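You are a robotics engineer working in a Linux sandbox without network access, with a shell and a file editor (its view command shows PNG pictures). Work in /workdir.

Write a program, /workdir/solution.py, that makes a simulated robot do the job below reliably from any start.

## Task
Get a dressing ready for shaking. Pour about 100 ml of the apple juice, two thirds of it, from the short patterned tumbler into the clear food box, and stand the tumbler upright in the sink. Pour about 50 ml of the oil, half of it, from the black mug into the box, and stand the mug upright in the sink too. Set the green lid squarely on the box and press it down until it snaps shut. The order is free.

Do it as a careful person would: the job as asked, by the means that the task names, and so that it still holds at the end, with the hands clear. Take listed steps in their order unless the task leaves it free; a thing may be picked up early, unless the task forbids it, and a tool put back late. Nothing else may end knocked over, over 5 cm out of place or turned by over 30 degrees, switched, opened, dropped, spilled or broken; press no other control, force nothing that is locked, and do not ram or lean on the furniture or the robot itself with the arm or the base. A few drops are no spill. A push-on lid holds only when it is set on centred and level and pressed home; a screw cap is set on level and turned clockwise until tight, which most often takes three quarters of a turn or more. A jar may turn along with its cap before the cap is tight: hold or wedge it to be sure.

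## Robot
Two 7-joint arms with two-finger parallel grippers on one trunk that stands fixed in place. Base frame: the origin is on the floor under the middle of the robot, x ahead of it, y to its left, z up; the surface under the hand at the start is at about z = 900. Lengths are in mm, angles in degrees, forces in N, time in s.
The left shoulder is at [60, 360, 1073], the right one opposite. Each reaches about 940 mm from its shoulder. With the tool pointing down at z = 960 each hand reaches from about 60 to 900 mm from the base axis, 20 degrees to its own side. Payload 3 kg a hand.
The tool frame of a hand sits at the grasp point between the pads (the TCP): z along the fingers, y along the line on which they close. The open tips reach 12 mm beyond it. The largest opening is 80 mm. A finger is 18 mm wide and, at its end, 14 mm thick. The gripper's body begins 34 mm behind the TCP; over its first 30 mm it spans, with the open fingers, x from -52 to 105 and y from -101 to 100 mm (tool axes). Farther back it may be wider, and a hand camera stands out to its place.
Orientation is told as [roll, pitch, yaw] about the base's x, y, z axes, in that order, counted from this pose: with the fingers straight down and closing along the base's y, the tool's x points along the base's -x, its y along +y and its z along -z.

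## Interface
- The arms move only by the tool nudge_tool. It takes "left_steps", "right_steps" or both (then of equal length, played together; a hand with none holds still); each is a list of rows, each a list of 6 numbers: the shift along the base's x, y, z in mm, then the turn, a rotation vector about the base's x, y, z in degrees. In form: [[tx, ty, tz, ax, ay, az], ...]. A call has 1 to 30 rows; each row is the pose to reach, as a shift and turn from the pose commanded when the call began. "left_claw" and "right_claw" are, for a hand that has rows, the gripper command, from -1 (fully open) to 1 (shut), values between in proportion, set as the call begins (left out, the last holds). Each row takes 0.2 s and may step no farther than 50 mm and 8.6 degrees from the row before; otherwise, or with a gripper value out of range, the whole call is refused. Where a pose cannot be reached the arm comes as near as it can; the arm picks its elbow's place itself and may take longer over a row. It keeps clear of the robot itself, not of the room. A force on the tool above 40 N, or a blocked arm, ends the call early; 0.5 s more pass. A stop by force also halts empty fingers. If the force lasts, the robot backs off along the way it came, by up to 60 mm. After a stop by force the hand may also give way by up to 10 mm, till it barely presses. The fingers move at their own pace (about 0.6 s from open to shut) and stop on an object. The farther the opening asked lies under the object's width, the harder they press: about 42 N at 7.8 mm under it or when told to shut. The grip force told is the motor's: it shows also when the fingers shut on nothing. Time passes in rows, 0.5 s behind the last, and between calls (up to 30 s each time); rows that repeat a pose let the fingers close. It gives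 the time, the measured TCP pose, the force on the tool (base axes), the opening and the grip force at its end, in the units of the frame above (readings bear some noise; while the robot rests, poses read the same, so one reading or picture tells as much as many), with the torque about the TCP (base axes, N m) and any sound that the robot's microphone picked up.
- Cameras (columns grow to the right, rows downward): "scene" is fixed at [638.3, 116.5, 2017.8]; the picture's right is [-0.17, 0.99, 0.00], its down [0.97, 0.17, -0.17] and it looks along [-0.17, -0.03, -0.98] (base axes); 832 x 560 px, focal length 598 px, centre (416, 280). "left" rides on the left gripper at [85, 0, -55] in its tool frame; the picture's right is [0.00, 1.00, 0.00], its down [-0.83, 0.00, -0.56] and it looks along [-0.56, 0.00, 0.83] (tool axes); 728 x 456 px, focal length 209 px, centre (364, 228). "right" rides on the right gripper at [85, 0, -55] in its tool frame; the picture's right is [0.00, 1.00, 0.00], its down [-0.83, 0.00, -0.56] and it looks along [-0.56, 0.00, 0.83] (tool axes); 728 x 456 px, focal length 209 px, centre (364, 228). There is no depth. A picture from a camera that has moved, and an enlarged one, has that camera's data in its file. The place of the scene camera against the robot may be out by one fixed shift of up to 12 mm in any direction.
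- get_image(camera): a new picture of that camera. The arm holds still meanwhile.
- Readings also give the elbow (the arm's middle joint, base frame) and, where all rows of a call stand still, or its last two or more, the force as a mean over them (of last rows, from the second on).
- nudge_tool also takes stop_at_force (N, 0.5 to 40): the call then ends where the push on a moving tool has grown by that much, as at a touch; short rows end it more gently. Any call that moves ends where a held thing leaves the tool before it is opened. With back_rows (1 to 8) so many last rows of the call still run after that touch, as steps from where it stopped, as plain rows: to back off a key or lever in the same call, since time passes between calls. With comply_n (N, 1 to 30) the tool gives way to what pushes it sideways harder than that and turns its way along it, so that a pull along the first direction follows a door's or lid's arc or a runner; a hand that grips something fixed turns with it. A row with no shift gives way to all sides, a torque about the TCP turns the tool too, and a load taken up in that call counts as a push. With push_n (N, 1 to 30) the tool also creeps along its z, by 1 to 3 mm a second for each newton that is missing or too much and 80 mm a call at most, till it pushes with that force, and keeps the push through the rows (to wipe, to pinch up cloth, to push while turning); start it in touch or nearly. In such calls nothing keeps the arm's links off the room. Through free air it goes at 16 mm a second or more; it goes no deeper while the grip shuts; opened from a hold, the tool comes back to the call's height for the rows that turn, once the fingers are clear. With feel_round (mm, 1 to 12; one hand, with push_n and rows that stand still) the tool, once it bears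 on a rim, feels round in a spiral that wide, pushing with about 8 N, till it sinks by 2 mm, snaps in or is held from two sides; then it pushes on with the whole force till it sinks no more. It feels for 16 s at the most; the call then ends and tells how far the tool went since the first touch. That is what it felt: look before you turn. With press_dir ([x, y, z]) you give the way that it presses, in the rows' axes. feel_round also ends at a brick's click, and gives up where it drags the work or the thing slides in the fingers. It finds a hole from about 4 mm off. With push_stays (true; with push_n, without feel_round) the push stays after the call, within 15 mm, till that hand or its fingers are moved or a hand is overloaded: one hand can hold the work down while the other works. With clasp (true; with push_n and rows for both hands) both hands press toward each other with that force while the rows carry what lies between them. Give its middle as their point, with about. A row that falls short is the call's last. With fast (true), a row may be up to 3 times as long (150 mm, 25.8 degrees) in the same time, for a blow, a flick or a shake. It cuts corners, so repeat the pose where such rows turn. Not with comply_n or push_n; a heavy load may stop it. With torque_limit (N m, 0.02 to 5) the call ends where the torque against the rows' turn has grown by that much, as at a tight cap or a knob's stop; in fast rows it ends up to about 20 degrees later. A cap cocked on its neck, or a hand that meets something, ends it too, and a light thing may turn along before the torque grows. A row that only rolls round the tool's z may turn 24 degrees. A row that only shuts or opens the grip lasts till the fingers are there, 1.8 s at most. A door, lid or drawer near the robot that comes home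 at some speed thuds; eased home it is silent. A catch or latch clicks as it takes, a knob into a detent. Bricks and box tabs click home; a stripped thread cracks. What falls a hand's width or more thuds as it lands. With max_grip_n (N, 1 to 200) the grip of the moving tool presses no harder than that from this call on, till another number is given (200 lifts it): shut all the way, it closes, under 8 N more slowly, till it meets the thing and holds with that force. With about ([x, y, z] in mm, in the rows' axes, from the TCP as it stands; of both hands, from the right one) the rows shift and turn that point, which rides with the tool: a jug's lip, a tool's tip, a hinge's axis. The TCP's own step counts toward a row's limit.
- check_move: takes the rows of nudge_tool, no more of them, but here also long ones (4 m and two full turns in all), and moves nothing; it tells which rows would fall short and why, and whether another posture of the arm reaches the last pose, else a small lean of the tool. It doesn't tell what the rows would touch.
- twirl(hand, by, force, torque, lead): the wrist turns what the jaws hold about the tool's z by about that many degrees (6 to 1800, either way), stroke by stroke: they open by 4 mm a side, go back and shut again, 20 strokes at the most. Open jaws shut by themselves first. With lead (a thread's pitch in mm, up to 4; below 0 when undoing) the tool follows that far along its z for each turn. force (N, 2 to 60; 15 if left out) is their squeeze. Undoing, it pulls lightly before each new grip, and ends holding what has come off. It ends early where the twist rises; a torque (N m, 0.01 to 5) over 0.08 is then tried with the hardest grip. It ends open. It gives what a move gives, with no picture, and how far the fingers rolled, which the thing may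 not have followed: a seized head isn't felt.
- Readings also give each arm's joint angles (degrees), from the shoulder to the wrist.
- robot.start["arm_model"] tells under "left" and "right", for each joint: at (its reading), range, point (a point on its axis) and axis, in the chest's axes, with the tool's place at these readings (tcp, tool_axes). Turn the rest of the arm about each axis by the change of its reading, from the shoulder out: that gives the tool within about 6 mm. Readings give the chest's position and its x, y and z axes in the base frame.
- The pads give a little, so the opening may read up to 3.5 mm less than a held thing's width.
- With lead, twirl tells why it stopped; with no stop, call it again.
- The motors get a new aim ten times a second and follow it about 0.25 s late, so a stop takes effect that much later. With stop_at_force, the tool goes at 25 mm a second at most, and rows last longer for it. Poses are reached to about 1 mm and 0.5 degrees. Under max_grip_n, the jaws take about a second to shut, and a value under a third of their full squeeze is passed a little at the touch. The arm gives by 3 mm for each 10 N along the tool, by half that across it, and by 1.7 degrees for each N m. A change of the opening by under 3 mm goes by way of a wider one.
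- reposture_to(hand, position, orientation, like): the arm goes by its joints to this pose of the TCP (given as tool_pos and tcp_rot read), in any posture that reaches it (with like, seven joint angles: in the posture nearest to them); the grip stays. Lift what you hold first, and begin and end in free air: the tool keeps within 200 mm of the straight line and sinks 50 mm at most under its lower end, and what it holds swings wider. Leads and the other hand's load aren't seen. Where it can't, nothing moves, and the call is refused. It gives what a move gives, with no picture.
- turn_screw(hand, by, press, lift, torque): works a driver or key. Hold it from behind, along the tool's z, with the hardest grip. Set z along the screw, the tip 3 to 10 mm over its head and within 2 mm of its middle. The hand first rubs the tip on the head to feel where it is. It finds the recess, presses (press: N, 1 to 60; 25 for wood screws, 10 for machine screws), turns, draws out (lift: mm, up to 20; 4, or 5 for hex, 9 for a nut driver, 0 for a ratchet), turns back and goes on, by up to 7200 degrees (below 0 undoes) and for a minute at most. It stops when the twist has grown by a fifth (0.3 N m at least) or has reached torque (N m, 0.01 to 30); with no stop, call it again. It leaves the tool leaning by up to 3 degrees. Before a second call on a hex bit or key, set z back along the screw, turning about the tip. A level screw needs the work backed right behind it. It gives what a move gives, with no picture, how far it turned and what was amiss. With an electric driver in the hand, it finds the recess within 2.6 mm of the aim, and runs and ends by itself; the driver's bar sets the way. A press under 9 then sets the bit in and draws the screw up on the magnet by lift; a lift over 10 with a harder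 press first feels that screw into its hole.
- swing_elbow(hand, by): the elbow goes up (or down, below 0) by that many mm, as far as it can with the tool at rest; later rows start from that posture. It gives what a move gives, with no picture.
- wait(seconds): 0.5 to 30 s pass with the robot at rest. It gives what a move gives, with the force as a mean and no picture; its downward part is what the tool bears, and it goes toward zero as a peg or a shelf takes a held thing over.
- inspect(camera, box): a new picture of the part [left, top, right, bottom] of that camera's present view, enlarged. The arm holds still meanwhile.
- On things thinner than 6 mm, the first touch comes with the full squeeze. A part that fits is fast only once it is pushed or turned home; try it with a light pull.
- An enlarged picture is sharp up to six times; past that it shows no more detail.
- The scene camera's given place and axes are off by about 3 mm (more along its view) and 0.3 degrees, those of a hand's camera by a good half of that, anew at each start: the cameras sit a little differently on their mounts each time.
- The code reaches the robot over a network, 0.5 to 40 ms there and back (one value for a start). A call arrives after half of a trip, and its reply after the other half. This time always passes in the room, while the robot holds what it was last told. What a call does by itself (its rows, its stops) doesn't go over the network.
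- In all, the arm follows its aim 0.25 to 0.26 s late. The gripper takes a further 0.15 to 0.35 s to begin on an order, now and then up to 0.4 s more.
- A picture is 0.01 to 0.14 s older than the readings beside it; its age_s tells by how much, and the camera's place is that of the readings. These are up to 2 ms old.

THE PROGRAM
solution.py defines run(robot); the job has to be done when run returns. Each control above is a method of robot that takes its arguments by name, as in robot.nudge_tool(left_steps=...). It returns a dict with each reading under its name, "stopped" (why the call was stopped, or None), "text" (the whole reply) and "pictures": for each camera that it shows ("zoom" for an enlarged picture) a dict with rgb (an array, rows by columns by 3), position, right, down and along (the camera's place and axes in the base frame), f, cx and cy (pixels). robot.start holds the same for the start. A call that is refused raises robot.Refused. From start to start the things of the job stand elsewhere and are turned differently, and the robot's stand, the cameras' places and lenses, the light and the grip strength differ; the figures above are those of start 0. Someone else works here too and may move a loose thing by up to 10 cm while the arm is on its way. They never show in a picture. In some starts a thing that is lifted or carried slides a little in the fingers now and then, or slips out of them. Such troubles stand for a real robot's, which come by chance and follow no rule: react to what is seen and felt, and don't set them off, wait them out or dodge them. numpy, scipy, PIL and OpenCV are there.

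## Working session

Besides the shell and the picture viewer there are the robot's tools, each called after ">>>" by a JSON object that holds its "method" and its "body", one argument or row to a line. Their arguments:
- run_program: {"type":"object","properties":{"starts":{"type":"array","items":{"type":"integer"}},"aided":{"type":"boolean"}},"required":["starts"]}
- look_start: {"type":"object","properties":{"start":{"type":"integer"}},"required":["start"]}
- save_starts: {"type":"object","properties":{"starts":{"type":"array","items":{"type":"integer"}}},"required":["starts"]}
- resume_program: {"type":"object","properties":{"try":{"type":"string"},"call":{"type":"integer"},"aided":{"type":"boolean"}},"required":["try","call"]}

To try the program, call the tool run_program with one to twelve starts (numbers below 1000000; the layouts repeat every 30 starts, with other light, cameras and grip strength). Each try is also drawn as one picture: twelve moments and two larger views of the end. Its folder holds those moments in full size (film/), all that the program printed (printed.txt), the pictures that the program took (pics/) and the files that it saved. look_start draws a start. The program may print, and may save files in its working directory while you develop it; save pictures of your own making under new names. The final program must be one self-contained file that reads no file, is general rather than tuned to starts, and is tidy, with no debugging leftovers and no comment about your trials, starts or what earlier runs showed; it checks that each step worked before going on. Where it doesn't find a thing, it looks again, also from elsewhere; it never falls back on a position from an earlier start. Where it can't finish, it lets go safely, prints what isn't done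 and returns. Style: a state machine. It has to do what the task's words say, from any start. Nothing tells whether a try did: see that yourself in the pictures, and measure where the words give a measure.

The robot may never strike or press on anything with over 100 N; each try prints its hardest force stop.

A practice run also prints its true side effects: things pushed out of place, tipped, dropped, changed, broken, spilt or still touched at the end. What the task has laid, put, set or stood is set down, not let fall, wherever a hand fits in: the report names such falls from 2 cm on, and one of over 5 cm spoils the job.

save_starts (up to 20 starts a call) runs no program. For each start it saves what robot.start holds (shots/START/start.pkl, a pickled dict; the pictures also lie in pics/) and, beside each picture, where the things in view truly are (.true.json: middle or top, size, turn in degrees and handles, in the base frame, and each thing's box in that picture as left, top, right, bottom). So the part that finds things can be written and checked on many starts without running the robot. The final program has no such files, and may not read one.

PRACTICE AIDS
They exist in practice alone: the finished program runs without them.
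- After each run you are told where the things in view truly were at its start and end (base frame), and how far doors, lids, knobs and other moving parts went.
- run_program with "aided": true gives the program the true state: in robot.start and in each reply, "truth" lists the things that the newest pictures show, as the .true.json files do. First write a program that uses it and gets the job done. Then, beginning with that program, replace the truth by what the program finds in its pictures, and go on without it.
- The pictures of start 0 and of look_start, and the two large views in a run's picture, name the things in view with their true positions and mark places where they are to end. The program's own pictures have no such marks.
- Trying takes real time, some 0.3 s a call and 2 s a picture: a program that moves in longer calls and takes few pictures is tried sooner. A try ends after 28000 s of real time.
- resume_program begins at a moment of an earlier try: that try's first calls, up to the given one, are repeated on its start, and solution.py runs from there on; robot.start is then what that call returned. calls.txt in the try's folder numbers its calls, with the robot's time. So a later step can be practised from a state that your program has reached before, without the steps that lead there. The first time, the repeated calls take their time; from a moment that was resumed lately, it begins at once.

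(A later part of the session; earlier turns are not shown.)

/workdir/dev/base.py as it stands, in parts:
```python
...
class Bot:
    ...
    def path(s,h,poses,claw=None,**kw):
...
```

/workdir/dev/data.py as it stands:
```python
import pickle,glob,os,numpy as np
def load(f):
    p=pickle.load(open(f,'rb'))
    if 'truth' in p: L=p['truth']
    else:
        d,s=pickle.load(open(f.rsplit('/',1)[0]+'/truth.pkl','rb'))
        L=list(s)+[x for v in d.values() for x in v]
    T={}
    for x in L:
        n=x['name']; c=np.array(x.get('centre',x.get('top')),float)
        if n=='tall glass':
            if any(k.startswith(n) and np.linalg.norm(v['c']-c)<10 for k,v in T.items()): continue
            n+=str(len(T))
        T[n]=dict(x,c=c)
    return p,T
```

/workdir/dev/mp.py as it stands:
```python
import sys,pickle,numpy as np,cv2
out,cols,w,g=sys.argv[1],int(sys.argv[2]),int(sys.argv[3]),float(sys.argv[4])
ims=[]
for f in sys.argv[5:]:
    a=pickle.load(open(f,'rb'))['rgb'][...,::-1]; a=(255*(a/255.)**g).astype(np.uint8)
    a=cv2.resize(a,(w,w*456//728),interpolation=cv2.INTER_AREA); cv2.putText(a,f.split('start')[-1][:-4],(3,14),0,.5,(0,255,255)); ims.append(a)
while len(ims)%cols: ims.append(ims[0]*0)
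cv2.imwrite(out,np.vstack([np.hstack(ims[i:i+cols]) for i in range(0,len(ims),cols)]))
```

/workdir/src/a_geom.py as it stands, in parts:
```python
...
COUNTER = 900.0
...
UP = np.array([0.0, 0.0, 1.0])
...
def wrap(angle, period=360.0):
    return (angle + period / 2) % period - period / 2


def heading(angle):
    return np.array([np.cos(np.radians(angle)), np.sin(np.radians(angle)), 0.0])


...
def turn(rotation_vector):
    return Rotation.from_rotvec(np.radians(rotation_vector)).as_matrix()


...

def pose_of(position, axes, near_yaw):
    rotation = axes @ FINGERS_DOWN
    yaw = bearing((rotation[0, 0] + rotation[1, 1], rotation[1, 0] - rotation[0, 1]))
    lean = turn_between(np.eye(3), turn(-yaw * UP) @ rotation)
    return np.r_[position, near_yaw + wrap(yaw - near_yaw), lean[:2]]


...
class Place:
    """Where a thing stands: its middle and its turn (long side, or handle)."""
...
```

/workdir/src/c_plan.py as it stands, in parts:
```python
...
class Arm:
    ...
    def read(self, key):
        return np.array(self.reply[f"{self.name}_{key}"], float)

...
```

```bash
cd /workdir; cat runs/024_start16/log.txt | grep -v STOP| cut -c1-200
```

```text
TRUTH before lid a -1.9 v 78.4 z 1015.0 yaw 18.0 tilt 1 [1005.0, 1024.0] box [466. -68.] 18.0 w 11.1 [428.0, 47.6, 1031.7]
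TOUCH 4 4 0 [457.2, -20.4, 986.8]
TRUTH released lid a 5.0 v 5.7 z 966.0 yaw 18.0 tilt 8 [947.0, 985.0] box [466. -68.] 18.0 w 23.8 [454.3, -19.7, 1028.7]
NOTE ['heard: snap']
TRUTH pushing lid a 0.0 v 0.0 z 961.0 yaw 17.0 tilt 0 [952.0, 969.0] box [465. -70.] 17.0 w 0.0 [524.8, -8.8, 968.6]
TRUTH pushed lid a 0.0 v 0.0 z 961.0 yaw 17.0 tilt 0 [952.0, 969.0] box [465. -70.] 17.0 w 0.0 [530.5, 4.4, 1017.0]
REPICK [453.0, -30.2, 977.4]
TRUTH lifted lid a 0.0 v 0.0 z 993.0 yaw 17.0 tilt 2 [983.0, 1003.0] box [465. -72.] 17.0 w 10.9 [452.5, -30.4, 1009.0]
TRUTH before lid a -0.9 v 0.3 z 1010.0 yaw 19.0 tilt 2 [1000.0, 1021.0] box [442.   2.] 19.0 w 10.9 [427.7, 43.5, 1026.0]
TOUCH 2 6 2 [428.3, 49.3, 977.4]
TRUTH released lid a -0.9 v 0.3 z 961.0 yaw 19.0 tilt 0 [952.0, 969.0] box [443.   8.] 19.0 w 24.0 [431.1, 48.8, 1017.0]
TRUTH pushing lid a 0.0 v 0.0 z 961.0 yaw 18.0 tilt 0 [952.0, 969.0] box [442.   6.] 18.0 w 0.0 [503.1, 67.2, 968.1]
TRUTH pushed lid a 0.0 v 0.0 z 961.0 yaw 18.0 tilt 0 [952.0, 969.0] box [442.   6.] 18.0 w 0.0 [510.3, 79.6, 1016.9]
REPICK [429.3, 46.4, 977.2]
TRUTH lifted lid a -0.6 v 1.3 z 994.0 yaw 18.0 tilt 2 [984.0, 1004.0] box [443.   5.] 18.0 w 11.1 [429.2, 47.0, 1009.6]
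TRUTH before lid a 0.0 v 0.0 z 1015.0 yaw 16.0 tilt 2 [1005.0, 1025.0] box [412.  77.] 16.0 w 11.1 [400.2, 119.1, 1030.7]
TOUCH 6 2 -2 [406.0, 122.2, 977.8]
TRUTH released lid a -0.3 v -1.0 z 961.0 yaw 16.0 tilt 0 [952.0, 969.0] box [418.  80.] 16.0 w 23.9 [405.7, 123.0, 1016.8]
TRUTH pushing lid a 0.0 v 0.0 z 961.0 yaw 16.0 tilt 0 [952.0, 969.0] box [418.  79.] 16.0 w 0.0 [476.9, 140.4, 968.5]
TRUTH pushed lid a 0.0 v 0.0 z 961.0 yaw 16.0 tilt 0 [952.0, 969.0] box [418.  79.] 16.0 w 0.0 [481.6, 153.9, 1018.2]
REPICK [406.1, 120.5, 977.3]
TRUTH lifted lid a -1.0 v 0.3 z 993.0 yaw 16.0 tilt 0 [984.0, 1001.0] box [418.  79.] 16.0 w 10.7 [405.6, 120.4, 1009.8]
TRUTH before lid a 0.0 v 0.0 z 1010.0 yaw 16.0 tilt 0 [1002.0, 1019.0] box [397. 154.] 16.0 w 10.7 [384.8, 195.7, 1027.0]
TOUCH 2 2 0 [386.5, 198.4, 992.1]
TRUTH released lid a -3.8 v -1.9 z 969.0 yaw 18.0 tilt 8 [948.0, 991.0] box [397. 155.] 18.0 w 23.9 [386.5, 197.2, 1031.4]
TRUTH pushing lid a -3.0 v -3.3 z 969.0 yaw 16.0 tilt 8 [948.0, 990.0] box [395. 153.] 16.0 w 0.1 [457.7, 212.2, 969.1]
TRUTH pushed lid a -3.7 v -2.1 z 969.0 yaw 16.0 tilt 7 [948.0, 990.0] box [395. 153.] 16.0 w 0.1 [466.0, 222.4, 1017.6]
REPICK [379.6, 191.0, 988.5]
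TRUTH lifted lid a -3.4 v -1.1 z 991.0 yaw 16.0 tilt 7 [971.0, 1012.0] box [394. 151.] 16.0 w 10.7 [379.3, 189.9, 1011.0]
TRUTH before lid a -3.5 v -0.9 z 1013.0 yaw 19.0 tilt 7 [993.0, 1034.0] box [375. 226.] 19.0 w 10.7 [358.0, 264.2, 1032.3]
TOUCH 6 6 3 [365.1, 272.5, 988.3]
TRUTH released lid a -1.9 v 0.7 z 964.0 yaw 21.0 tilt 3 [950.0, 978.0] box [382. 239.] 21.0 w 23.9 [366.0, 272.7, 1030.8]
NOTE ['right hand out of reach, approached as far as the arm can: row 3 (row 3: the arm would meet the other arm; short by 17.0 mm and 8.0 degrees)']
SHORT [ 390.1  286.  1023.6] [ 455.6  319.4 1010. ] [ -0.6  -0.7 -34.5] [50.2, 36.5, 18.2, 74.4, -12.1, 71.4, 37.6]
NOTE ['right hand out of reach, approached as far as the arm can: row 1 (row 1: the arm would meet the other arm; short by 8.0 mm and 0.0 degrees)']
SHORT [ 390.4  286.6 1022.5] [455.6 319.4 968. ] [ 0.1 -0.1 -0.1] [50.3, 36.7, 18.2, 74.1, -12.1, 71.4, 37.6]
NOTE ['right hand out of reach, approached as far as the arm can: row 3 (row 3: the arm would meet the other arm; short by 5.0 mm and 0.0 degrees)']
SHORT [ 390.5  286.6 1022.5] [430.9 294.3 980.6] [-0.1  0.1 -0. ] [50.3, 36.7, 18.2, 74.2, -12.1, 71.4, 37.6]
```

```bash
cd /workdir; python3 dev/mp.py dev/m.png 2 800 0.7 runs/012_start3/{L2,L2z,tumA,tumB}.pkl runs/018_start9/0{5,6}*.pkl
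```

```text
(no output)
```

View /workdir/dev/m.png

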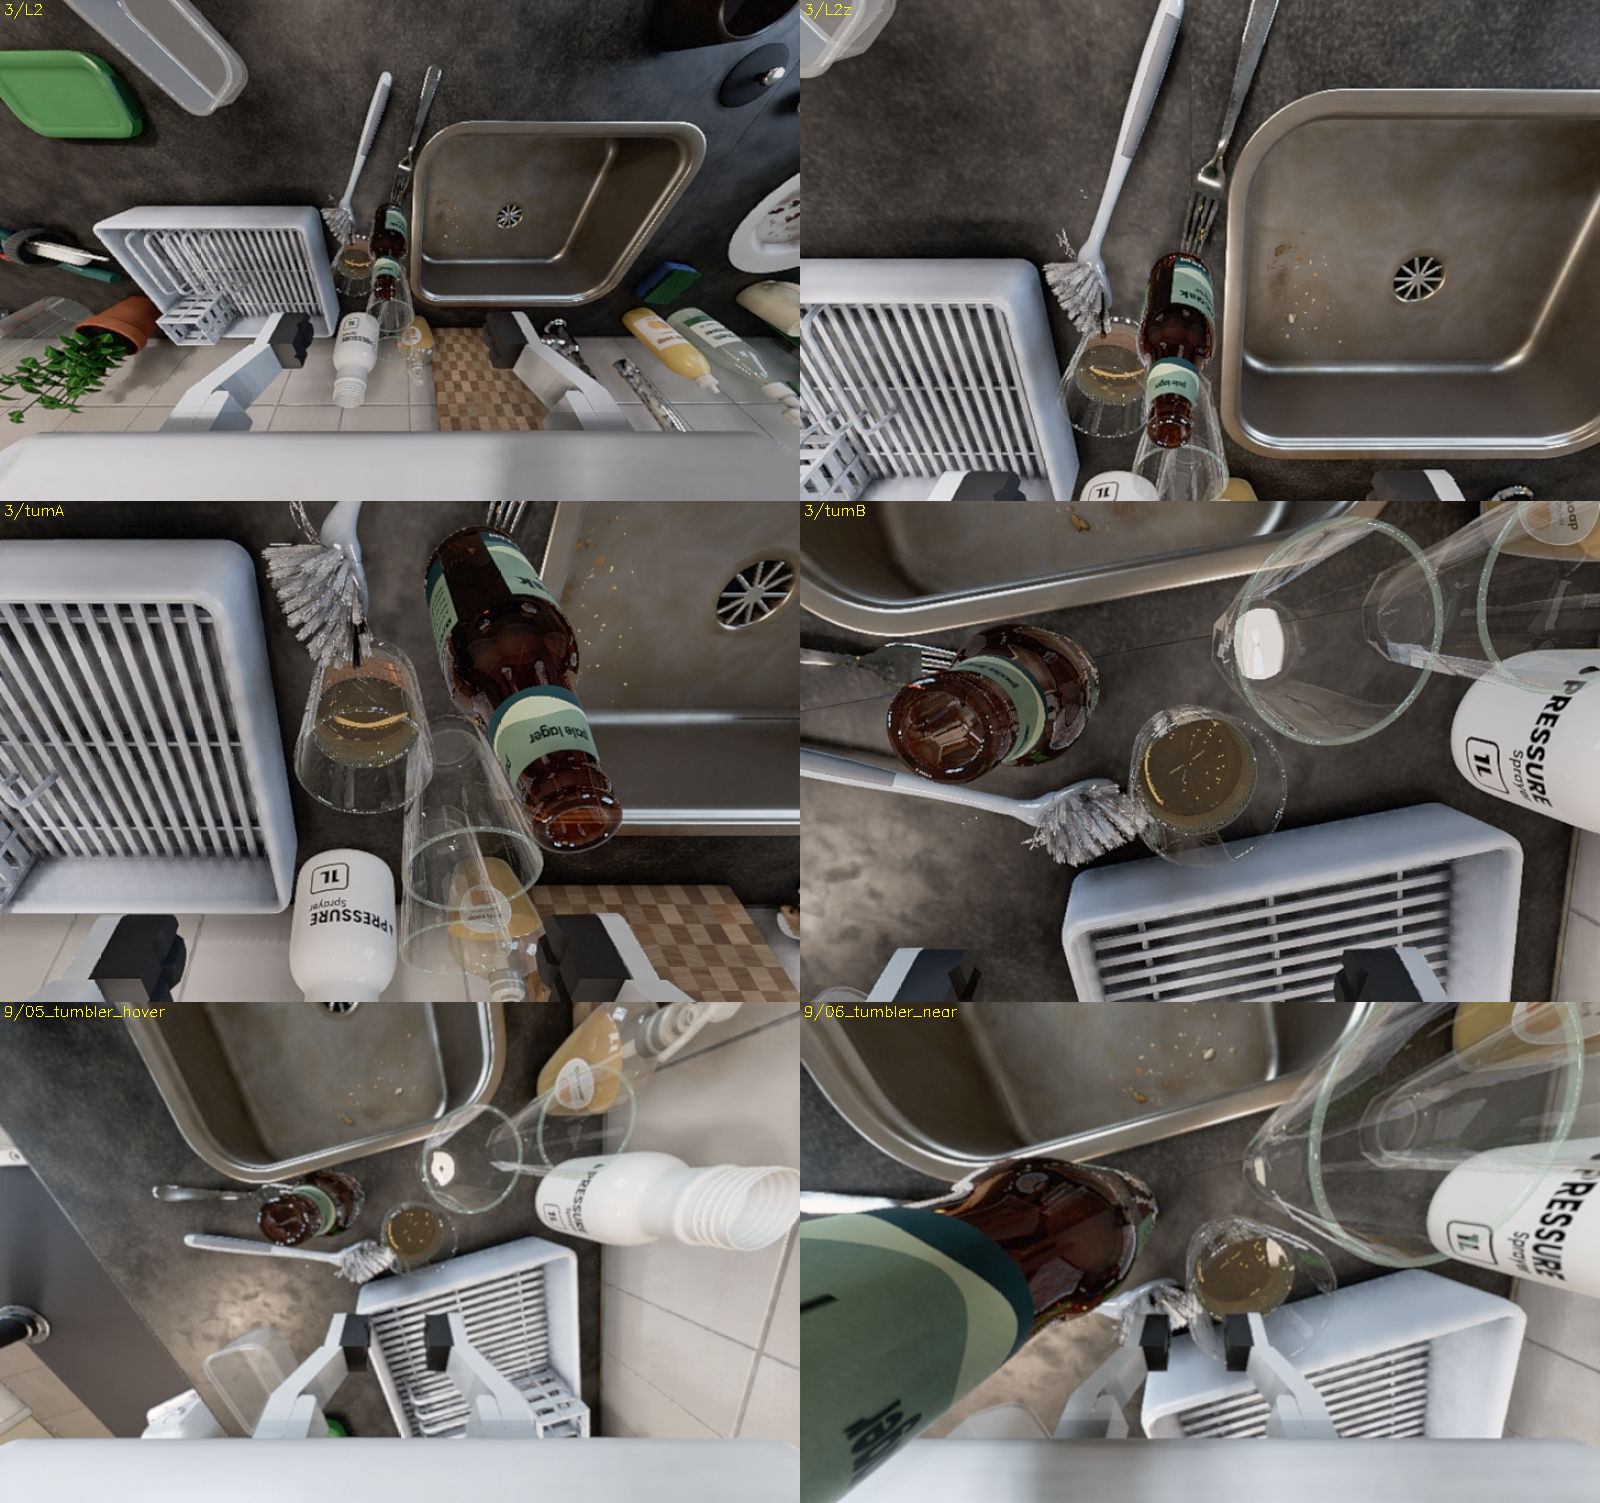

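```bash
cd /workdir; python3 dev/mp.py dev/m.png 3 640 0.6 runs/012_start3/{L1,mugA,mugB}.pkl runs/012_start8/{L1,mugA,R1}.pkl runs/014_start1/{07,13,14,15,16,22}*.pkl
```

```text
(no output)
```

View /workdir/dev/m.png

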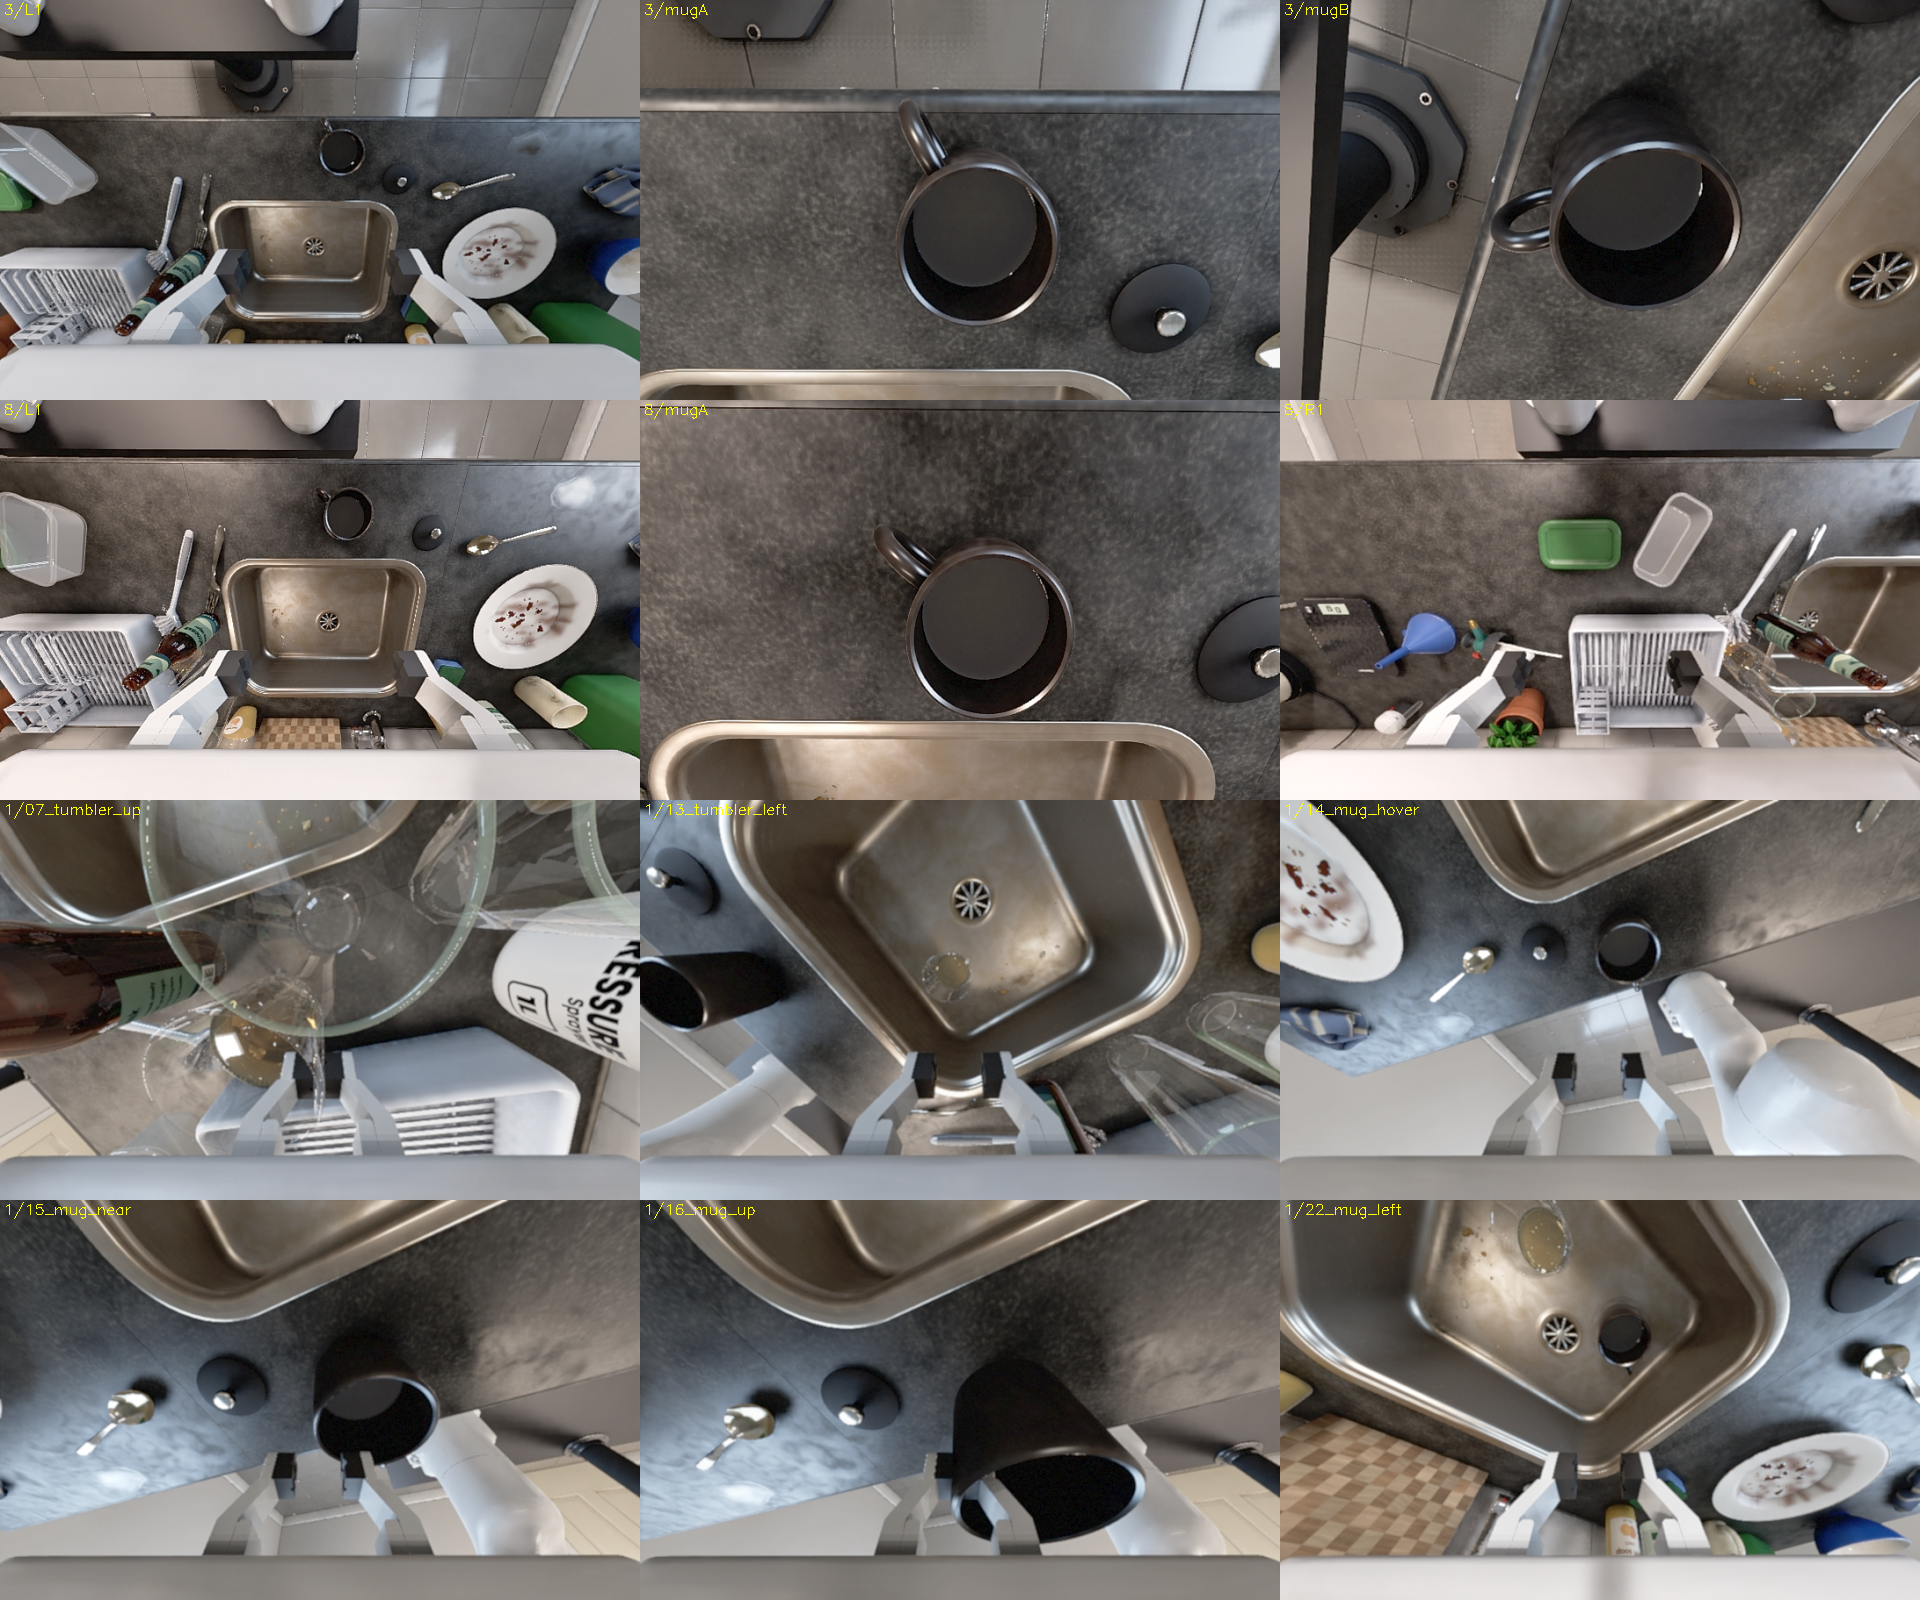

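```bash
cd /workdir; cat > src/b_vision.py <<'EOF'

# ------------------------------------------------------------------------------------ vision

class View:
    """A picture split into layers of lightness and tint that hardly depend on the exposure."""

    def __init__(self, picture):
        self.position = np.array(picture["position"], float)
        self.basis = np.array([picture["right"], picture["down"], picture["along"]], float)
        self.focal, self.centre = picture["f"], np.array([picture["cx"], picture["cy"]]) - 0.5
        red, green, blue = np.log(picture["rgb"].astype(np.float32) + 10).transpose(2, 0, 1)
        layers = {"light": (red + green + blue) / 3, "green": green - (red + blue) / 2,
                  "amber": (red + green) / 2 - blue, "red": red - green}
        self.layers = {name: layer - np.median(layer) for name, layer in layers.items()}

    def project(self, points):
        seen = (points - self.position) @ self.basis.T
        return self.centre + self.focal * seen[..., :2] / np.maximum(seen[..., 2:], 1.0)

    def sample(self, layer, pixels, blur=0.7):
        """The layer at the pixels (an array of rows by columns by 2); NaN outside the picture."""
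        soft = cv2.GaussianBlur(self.layers[layer], (0, 0), blur)
        pixels = np.clip(pixels, -9, 9000).astype(np.float32)
        return cv2.remap(soft, pixels[..., 0], pixels[..., 1], cv2.INTER_LINEAR, borderValue=np.nan)

    def pixel_size(self, point):
        return max((point - self.position) @ self.basis[2], 30.0) / self.focal


def outline(length, width, corner, count=48):
    """Evenly spaced points and outward normals of a rounded rectangle with these half sizes."""
    angles = np.radians(np.concatenate([np.linspace(a, a + 90, 16) for a in (0, 90, 180, 270, 360)])[:65])
    normals = np.c_[np.cos(angles), np.sin(angles)]
    quadrants = np.repeat([(1, 1), (-1, 1), (-1, -1), (1, -1), (1, 1)], 16, 0)[:65]
    points = quadrants * [length - corner, width - corner] + corner * normals
    way = np.r_[0, np.cumsum(np.linalg.norm(np.diff(points, axis=0), axis=1))]
    stops = (np.arange(count) + 0.5) / count * way[-1]
    return [np.stack([np.interp(stops, way, column) for column in curve.T], 1) for curve in (points, normals)]


def circle(radius, count=32):
    return outline(radius, radius, radius, count)


@dataclass
class Mark:
    """A level curve on a thing, along which a layer is high, steps down outward, or has a ridge."""
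    kind: str
    layer: str
    height: float
    curve: list
    contrast: float  # typical; below 0 for the opposite
    weight: float = 1.0
    width: float = 1.0


LOOKS = {
    "sink": [Mark("step", "light", 2, outline(200, 240, 75, 72), 0.4, width=2),
             Mark("step", "amber", 2, outline(200, 240, 75, 72), 0.1, 0.5, 2)],
    "drainer": [Mark("step", "light", 98, outline(170, 145, 20, 64), 0.4, width=2),
                Mark("high", "light", 100, outline(165, 140, 16), 0.7)],
    "box": [Mark("step", "light", 60, outline(81, 45, 26), 0.2),
            Mark("step", "light", 61, outline(76, 40, 21), -0.1),
            Mark("high", "light", 61, outline(72, 36, 20, 24), 0.4, 0.5)],
    "lid": [Mark("step", "green", 13, outline(87, 50, 31), 0.15, width=2),
            Mark("high", "green", 20, outline(70, 33, 20, 24), 0.25)],
    "mug": [Mark("ridge", "light", 82, circle(38.5), 0.25, width=3),
            Mark("step", "light", 81, circle(36.5), -0.4),
            Mark("high", "light", 82, circle(31, 16), -0.5, 0.7)],
    "tumbler": [Mark("high", "amber", 55, circle(28, 12), 0.15, 0.5),
                Mark("high", "amber", 55, circle(12, 6), 0.15, 0.5),
                Mark("step", "amber", 55, circle(35), 0.08, width=2),
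                Mark("ridge", "light", 93, circle(40, 48), 0.04, width=2)],
    "glass": [Mark("ridge", "green", 129, circle(41.5, 48), 0.02, width=3),
              Mark("ridge", "light", 129, circle(41.5, 48), 0.1, 0.5, 3)],
}


def strength(value):
    return np.nan_to_num(value / (1 + np.abs(value)))


def score_map(view, marks, foot, centre, cells, step, yaws):
    """How well the marks fit at each turn and each spot of a square grid about the centre."""
    scores = np.zeros((len(yaws), 2 * cells + 1, 2 * cells + 1), np.float32)
    for mark in marks:
        points, normals = mark.curve
        z = foot + mark.height
        size = view.pixel_size(np.r_[centre, z])
        span = max(mark.width, 1.3 * step, min(1.2 * size, 3.0))
        margin = int((np.linalg.norm(points, axis=1).max() + span) / step) + 2
        line = np.arange(-cells - margin, cells + margin + 1) * step
        grid = np.stack(np.broadcast_arrays(centre[0] + line[:, None], centre[1] + line, z), -1)
        plan = view.sample(mark.layer, view.project(grid), max(0.6, 0.4 * span / size)) / mark.contrast

        def at(offset):
            row, column = margin + np.rint(offset / step).astype(int)
            return plan[row:row + 2 * cells + 1, column:column + 2 * cells + 1]

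        for score, yaw in zip(scores, yaws):
            rotation = turn(yaw * UP)[:2, :2].T
            for point, out in zip(points @ rotation, span * normals @ rotation):
                if mark.kind == "high":
                    value = at(point)
                elif mark.kind == "step":
                    value = at(point - out) - at(point + out)
                else:
                    value = np.maximum(at(point) - np.maximum(at(point - out), at(point + out)), 0)
                score += strength(value) * (mark.weight / len(points))
    return scores / sum(mark.weight for mark in marks)


def match(views, marks, centre, reach, step, yaws=(0.0,), foot=COUNTER, count=1):
    """The best places of a thing within reach of the centre, each with its score."""
    cells = int(np.ceil(reach / step))
    scores = np.mean([score_map(view, marks, foot, centre, cells, step, yaws) for view in views], 0)
    line = np.arange(-cells, cells + 1) * step
    found = []
    for _ in range(count):
        k, i, j = np.unravel_index(np.argmax(scores), scores.shape)
        found.append((Place(centre + [line[i], line[j]], yaws[k]), float(scores[k, i, j])))
        scores[:, np.hypot(line[:, None] - line[i], line - line[j]) < 45] = -1
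    return found


def locate(views, marks, centre, reach, yaws=(0.0,), foot=COUNTER, count=1):
    """Like match, but from coarse to fine; the best come first."""
    coarse = float(np.clip(reach / 60, 2.0, 4.0))
    spread = np.linspace(-1, 1, 5) * (yaws[1] - yaws[0]) if len(yaws) > 1 else np.zeros(1)
    found = []
    for place, _ in match(views, marks, np.asarray(centre, float), reach, coarse, yaws, foot, count + 2):
        found += match(views, marks, place.xy, 2 * coarse, 1.5, place.yaw + 0.7 * spread, foot)
    found.sort(key=lambda pair: -pair[1])
    return [match(views, marks, place.xy, 2.5, 0.6, place.yaw + 0.2 * spread, foot)[0] for place, _ in found[:count]]
EOF
cat > dev/vis.py <<'EOF'
import sys,time,glob; sys.path.insert(0,'/workdir/dev')
exec(open('/workdir/src/a_geom.py').read()+open('/workdir/src/b_vision.py').read())
from data import load
np.set_printoptions(precision=1,suppress=True,linewidth=200)
TN={'tumbler':'patterned tumbler','mug':'mug','box':'food box','lid':'lid','sink':'sink bowl','bottle':'beer bottle','drainer':'dish drainer'}
def tplace(T,n):
    t=T[TN[n]]; xy=t['c'][:2]-(17*heading(t['yaw'])[:2] if n=='mug' else 0)
    return Place(xy,t['yaw']+(90 if n=='sink' else 0))
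EOF
cat > dev/t.py <<'EOF'
exec(open('dev/vis.py').read())
cases=[('sink',['L1'],(680,400),250,[-4,0,4]),('mug',['L1'],(400,400),300,[0]),('box',['R1'],(430,-130),300,np.arange(0,180,6)),('lid',['R1'],(450,-300),300,np.arange(0,180,10)),('drainer',['R1','L2'],(750,-180),250,[86,90,94]),('tumbler',['L2'],(650,100),300,[0]),('tumbler',['tumB'],None,120,[0]),('mug',['mugA'],None,120,[0]),('box',['boxA'],None,120,np.arange(0,180,6))]
for n,vs,c,reach,yaws in cases:
    print(n,vs); t0=time.time()
    for s in range(1,13):
        P=[load(f'runs/012_start{s}/{v}.pkl') for v in vs]; T=P[0][1]
        if TN[n] not in T: print('  none'); continue
        t=tplace(T,n); V=[View(p) for p,_ in P]
        r=locate(V,LOOKS[n],t.xy+[20,-30] if c is None else c,reach,yaws,count=2)
        print('  ',s,r[0][0].xy-t.xy,'yaw %.1f'%(wrap(r[0][0].yaw-t.yaw,180) if len(yaws)>1 else 0),'score %.2f second %.2f'%(r[0][1],r[1][1]),r[1][0].xy-t.xy)
    print('  time',(time.time()-t0)/12)
EOF
python3 dev/t.py
```

```text
sink ['L1']
   1 [-1.   1.5] yaw 0.0 score 0.31 second 0.18 [-1.9 87.3]
   2 [-3.5 -2.1] yaw 0.4 score 0.34 second 0.19 [-3.8 71.2]
   3 [ 0.5 -0.5] yaw 1.0 score 0.39 second 0.22 [-1.  99.8]
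   4 [-2.5 -2. ] yaw 0.0 score 0.40 second 0.23 [-2.5 75.6]
   5 [-1.6  0.5] yaw -0.4 score 0.32 second 0.18 [-1.  75.6]
   6 [-2.5 -0.5] yaw 0.0 score 0.42 second 0.25 [ -4.1 -74.9]
   7 [ 1.  -0.5] yaw 0.0 score 0.36 second 0.17 [ 1.7 75.1]
   8 [-1.6  1.5] yaw 0.0 score 0.39 second 0.23 [-1.6 92.3]
   9 [-3.5  0.4] yaw 0.0 score 0.36 second 0.20 [ -3.9 104.5]
   10 [-4.4  2.6] yaw 0.0 score 0.42 second 0.22 [ -4.4 -70.9]
   11 [-1.5  0.1] yaw 0.0 score 0.39 second 0.22 [-1.5 76.7]
   12 [-1.2  1.1] yaw 0.0 score 0.37 second 0.21 [-1.8 74.9]
  time 0.32584981123606366
mug ['L1']
   1 [-0.5  0.7] yaw 0.0 score 0.64 second 0.34 [ 259.4 -405.1]
   2 [-2.9 -2.5] yaw 0.0 score 0.54 second 0.30 [-102.5  -81.5]
   3 [ 1.3 -1. ] yaw 0.0 score 0.67 second 0.34 [ 142.5 -214.3]
   4 [-1.2  0.4] yaw 0.0 score 0.70 second 0.37 [ 236.9 -259.3]
   5 [0.7 4. ] yaw 0.0 score 0.58 second 0.29 [-193.2 -192. ]
   6 [ 1. -1.] yaw 0.0 score 0.51 second 0.30 [-92.2 -28.1]
   7 [ 1.3 -0.4] yaw 0.0 score 0.51 second 0.31 [81.  51.3]
   8 [0.4 1.8] yaw 0.0 score 0.67 second 0.37 [ 253.9 -343.4]
   9 [-2.3 -1.4] yaw 0.0 score 0.53 second 0.29 [ 113.4 -154.4]
   10 [-3.1  2. ] yaw 0.0 score 0.65 second 0.32 [  91.7 -159.9]
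   11 [0.5 0.2] yaw 0.0 score 0.62 second 0.31 [168.6 133.7]
   12 [-0.9 -0. ] yaw 0.0 score 0.65 second 0.31 [100.9 189.8]
  time 0.047389328479766846
box ['R1']
   1 [-2.1 -3.6] yaw -0.6 score 0.71 second 0.53 [ 207.  -170.6]
   2 [-4.  -3.4] yaw 0.1 score 0.48 second 0.36 [ 127.4 -113.5]
   3 [-0.6 -3.4] yaw 0.1 score 0.73 second 0.42 [294.2 -28. ]
   4 [ 0.  -0.4] yaw 0.1 score 0.70 second 0.39 [ 356.5 -171.5]
   5 [-2.  -3.9] yaw 0.6 score 0.67 second 0.35 [-204.1  173.8]
   6 [-2.5 -1.9] yaw 0.0 score 0.68 second 0.42 [244.2 -12.6]
   7 [-2.4 -2.1] yaw -1.2 score 0.66 second 0.54 [ 302.4 -186.1]
   8 [-2.1 -4. ] yaw -0.1 score 0.72 second 0.49 [254.5 -70.5]
   9 [260.5 -27.4] yaw 89.4 score 0.49 second 0.46 [ 261.  -112.9]
   10 [231.6 -90.6] yaw 34.4 score 0.49 second 0.49 [231.   11.2]
   11 [-2.5 -3.5] yaw 0.3 score 0.70 second 0.42 [ 235.5 -127. ]
   12 [-0.5 -3.2] yaw 1.0 score 0.66 second 0.47 [ 254.4 -155. ]
  time 0.35734055439631146
lid ['R1']
   1 [-0.9  0.1] yaw 0.0 score 0.65 second 0.38 [-0.9 39.4]
   2 [-3.  -0.7] yaw -1.0 score 0.63 second 0.38 [ 6.  36.8]
   3 [ 8.1 -3.4] yaw -1.5 score 0.65 second 0.43 [  7.2 -34.8]
   4 [-0.6  3. ] yaw 0.0 score 0.64 second 0.40 [ -0.6 -33.6]
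   5 [-2.4 -1.6] yaw -1.0 score 0.63 second 0.40 [  6.5 -37. ]
   6 [-3.6 -0.7] yaw -1.0 score 0.63 second 0.40 [  6.2 -37. ]
   7 [-3.5  2.6] yaw -2.0 score 0.64 second 0.41 [  4. -37.]
   8 [-0.9  0. ] yaw 1.0 score 0.63 second 0.36 [ -0.4 -39. ]
   9 [ 6.  -1.6] yaw 0.0 score 0.61 second 0.39 [ 5.1 37.4]
   10 [1.  0.5] yaw 0.0 score 0.60 second 0.39 [ 8.4 39.8]
   11 [-1.1 -1. ] yaw 1.0 score 0.63 second 0.40 [-2.9 35.6]
   12 [0.5 1.1] yaw 1.0 score 0.65 second 0.40 [  0.5 -38.2]
  time 0.1599565545717875
drainer ['R1', 'L2']
   1 [242.9  74.6] yaw -0.4 score 0.30 second 0.29 [240.6  18.9]
   2 [-31.4  -0.1] yaw 0.0 score 0.29 second 0.27 [151.   63.4]
   3 [128.4  10.7] yaw 1.4 score 0.27 second 0.27 [-37.5  32.6]
   4 [240.9  85.1] yaw 0.4 score 0.31 second 0.30 [243.   22.2]
   5 [121.8  29.5] yaw -4.6 score 0.24 second 0.24 [115.5  83.9]
   6 [-39.1  33.5] yaw 0.8 score 0.29 second 0.28 [129.5  10.4]
   7 [206.  83.] yaw 0.0 score 0.33 second 0.31 [205.4  -4.7]
   8 [220.4  76.6] yaw -2.2 score 0.31 second 0.30 [223.1  15.1]
   9 [244.3  60.5] yaw 0.4 score 0.31 second 0.28 [-20.5  30.1]
   10 [247.3  47. ] yaw -3.6 score 0.32 second 0.30 [213.   35.2]
   11 [203.9  82.3] yaw 1.0 score 0.32 second 0.30 [-23.9   0.9]
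   12 [-27.5   4.2] yaw 0.4 score 0.33 second 0.33 [203.8  78.1]
  time 0.404599130153656
tumbler ['L2']
   1 [-1.  -1.4] yaw 0.0 score 0.45 second 0.39 [225.1 167.7]
   2 [-19.5   2. ] yaw 0.0 score 0.40 second 0.36 [-202.   296.6]
   3 [-0.8 -0.7] yaw 0.0 score 0.44 second 0.39 [176.7 117.1]
   4 [-2.9  0.5] yaw 0.0 score 0.47 second 0.36 [224.5 160.1]
   5 [-14.    6.3] yaw 0.0 score 0.38 second 0.35 [-262.9 -304.7]
   6 [-0.5 -0.4] yaw 0.0 score 0.47 second 0.39 [171.  110.5]
   7 [ 1.2 -1. ] yaw 0.0 score 0.43 second 0.36 [140.2 173.8]
   8 [-0.8  0.1] yaw 0.0 score 0.51 second 0.41 [231.4 167.4]
   9 [-2.3 -0.4] yaw 0.0 score 0.43 second 0.37 [220.1 166.6]
   10 [-3.5  3.8] yaw 0.0 score 0.45 second 0.37 [229.3 163.6]
   11 [ 0.9 -1.3] yaw 0.0 score 0.41 second 0.36 [221.4 161.4]
   12 [-0.6 -0.7] yaw 0.0 score 0.48 second 0.38 [217.3 163.4]
  time 0.05905733505884806
tumbler ['tumB']
   1 [-0.9  0.9] yaw 0.0 score 0.57 second 0.30 [-86.6  76. ]
   2 [-0.6  2.5] yaw 0.0 score 0.60 second 0.35 [-92.3  67.1]
   3 [0.  0.6] yaw 0.0 score 0.57 second 0.30 [-92.6  40.9]
   4 [2.6 1.1] yaw 0.0 score 0.59 second 0.38 [-86.6  61.4]
   5 [2. 0.] yaw 0.0 score 0.56 second 0.29 [-81.7  77.3]
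   6 [-0.9  0.3] yaw 0.0 score 0.55 second 0.27 [-99.9  57.5]
   7 [-2.6  0.6] yaw 0.0 score 0.50 second 0.35 [-85.7  73.4]
   8 [2.  0.5] yaw 0.0 score 0.58 second 0.33 [-92.9  58. ]
   9 [-0.9  2.6] yaw 0.0 score 0.57 second 0.27 [-86.   75.4]
   10 [3.4 2. ] yaw 0.0 score 0.56 second 0.30 [-80.6  75.1]
   11 [1.7 0.9] yaw 0.0 score 0.57 second 0.29 [-84.3  76.6]
   12 [0.  0.9] yaw 0.0 score 0.59 second 0.31 [-90.5  61.7]
  time 0.06517293055852254
mug ['mugA']
   1 [0. 0.] yaw 0.0 score 0.55 second 0.17 [ 8.3 56.9]
   2 [-2.5 -1.4] yaw 0.0 score 0.50 second 0.21 [19.2 37.7]
   3 [1.4 0. ] yaw 0.0 score 0.63 second 0.21 [35.1 68. ]
   4 [0.  1.2] yaw 0.0 score 0.65 second 0.22 [ 5.8 48. ]
   5 [0.9 2.6] yaw 0.0 score 0.55 second 0.19 [  63.9 -130.7]
   6 [ 2. -2.] yaw 0.0 score 0.59 second 0.18 [53.6 21.3]
   7 [0.9 0. ] yaw 0.0 score 0.54 second 0.16 [ -4.4 -41.5]
   8 [0.6 1.4] yaw 0.0 score 0.53 second 0.18 [-45.9   9.3]
   9 [-3.1  0. ] yaw 0.0 score 0.51 second 0.13 [-17.2 -41.9]
   10 [-2.9  1.1] yaw 0.0 score 0.52 second 0.17 [-50.3  60.6]
   11 [1.2 0. ] yaw 0.0 score 0.62 second 0.17 [28.9 41.8]
   12 [-0.5  0. ] yaw 0.0 score 0.59 second 0.19 [ 8.8 46. ]
  time 0.06331328550974528
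box ['boxA']
   1 [ 0.  -0.6] yaw -0.6 score 0.64 second 0.32 [ 0.  42.1]
   2 [-1.4 -0.6] yaw 0.1 score 0.74 second 0.34 [36.6 31.2]
   3 [1.1 0. ] yaw 0.1 score 0.74 second 0.32 [-31.5 -25.6]
   4 [-0.3  1.4] yaw 0.1 score 0.63 second 0.32 [ 7.1 45.3]
   5 [ 0.  -0.9] yaw 0.6 score 0.72 second 0.32 [-33.7 -21.3]
   6 [ 0.  -0.9] yaw 0.0 score 0.69 second 0.32 [  0.  -45.9]
   7 [-0.5  0. ] yaw 0.0 score 0.62 second 0.30 [42.4  0.3]
   8 [ 0.  -1.5] yaw -0.1 score 0.66 second 0.33 [-38.3  17.3]
   9 [ 2.6 -0.6] yaw 0.6 score 0.67 second 0.33 [  2.  -41.5]
   10 [1.7 0.6] yaw -0.4 score 0.73 second 0.32 [ 38.2 -25.6]
   11 [-1.4 -0.6] yaw 0.9 score 0.70 second 0.32 [-43.7 -17.1]
   12 [2.5 1.4] yaw 0.1 score 0.52 second 0.27 [-46.   14.8]
  time 0.30590343475341797
```

```bash
cd /workdir; cat > dev/t2.py <<'EOF'
exec(open('dev/vis.py').read())
ims=[]
for s,v in [(2,'R1'),(9,'R1'),(10,'R1'),(12,'boxA'),(3,'L2'),(3,'tumB')]:
    p,T=load(f'runs/012_start{s}/{v}.pkl'); V=View(p); im=np.ascontiguousarray((255*(p['rgb'][...,::-1]/255.)**.8).astype(np.uint8))
    t=tplace(T,'drainer'); print(T['dish drainer'])
    pts,_=outline(170,145,20,100)
    for u in V.project(np.array([t.point(a,b,1000) for a,b in pts])): cv2.circle(im,(int(u[0]),int(u[1])),1,(0,0,255),-1)
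    ims.append(cv2.resize(im,(800,501)))
cv2.imwrite('dev/m.png',np.vstack([np.hstack(ims[i:i+2]) for i in (0,2,4)]))
EOF
python3 dev/t2.py
```

```text
{'name': 'dish drainer', 'centre': [798.0, -127.0, 950.0], 'size': [340.0, 290.0, 100.0], 'yaw': -90.0, 'tilt': 0, 'foot_top_z': [900.0, 1000.0], 'c': array([ 798., -127.,  950.])}
{'name': 'dish drainer', 'centre': [698.0, -227.0, 950.0], 'size': [340.0, 290.0, 100.0], 'yaw': -90.0, 'tilt': 0, 'foot_top_z': [900.0, 1000.0], 'c': array([ 698., -227.,  950.])}
{'name': 'dish drainer', 'centre': [698.0, -227.0, 950.0], 'size': [340.0, 290.0, 100.0], 'yaw': -90.0, 'tilt': 0, 'foot_top_z': [900.0, 1000.0], 'c': array([ 698., -227.,  950.])}
{'name': 'dish drainer', 'centre': [748.0, -127.0, 950.0], 'size': [340.0, 290.0, 100.0], 'yaw': -90.0, 'tilt': 0, 'foot_top_z': [900.0, 1000.0], 'c': array([ 748., -127.,  950.])}
{'name': 'dish drainer', 'centre': [798.0, -227.0, 950.0], 'size': [340.0, 290.0, 100.0], 'yaw': -90.0, 'tilt': 0, 'foot_top_z': [900.0, 1000.0], 'c': array([ 798., -227.,  950.])}
{'name': 'dish drainer', 'centre': [798.0, -227.0, 950.0], 'size': [340.0, 290.0, 100.0], 'yaw': -90.0, 'tilt': 0, 'foot_top_z': [900.0, 1000.0], 'c': array([ 798., -227.,  950.])}
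```

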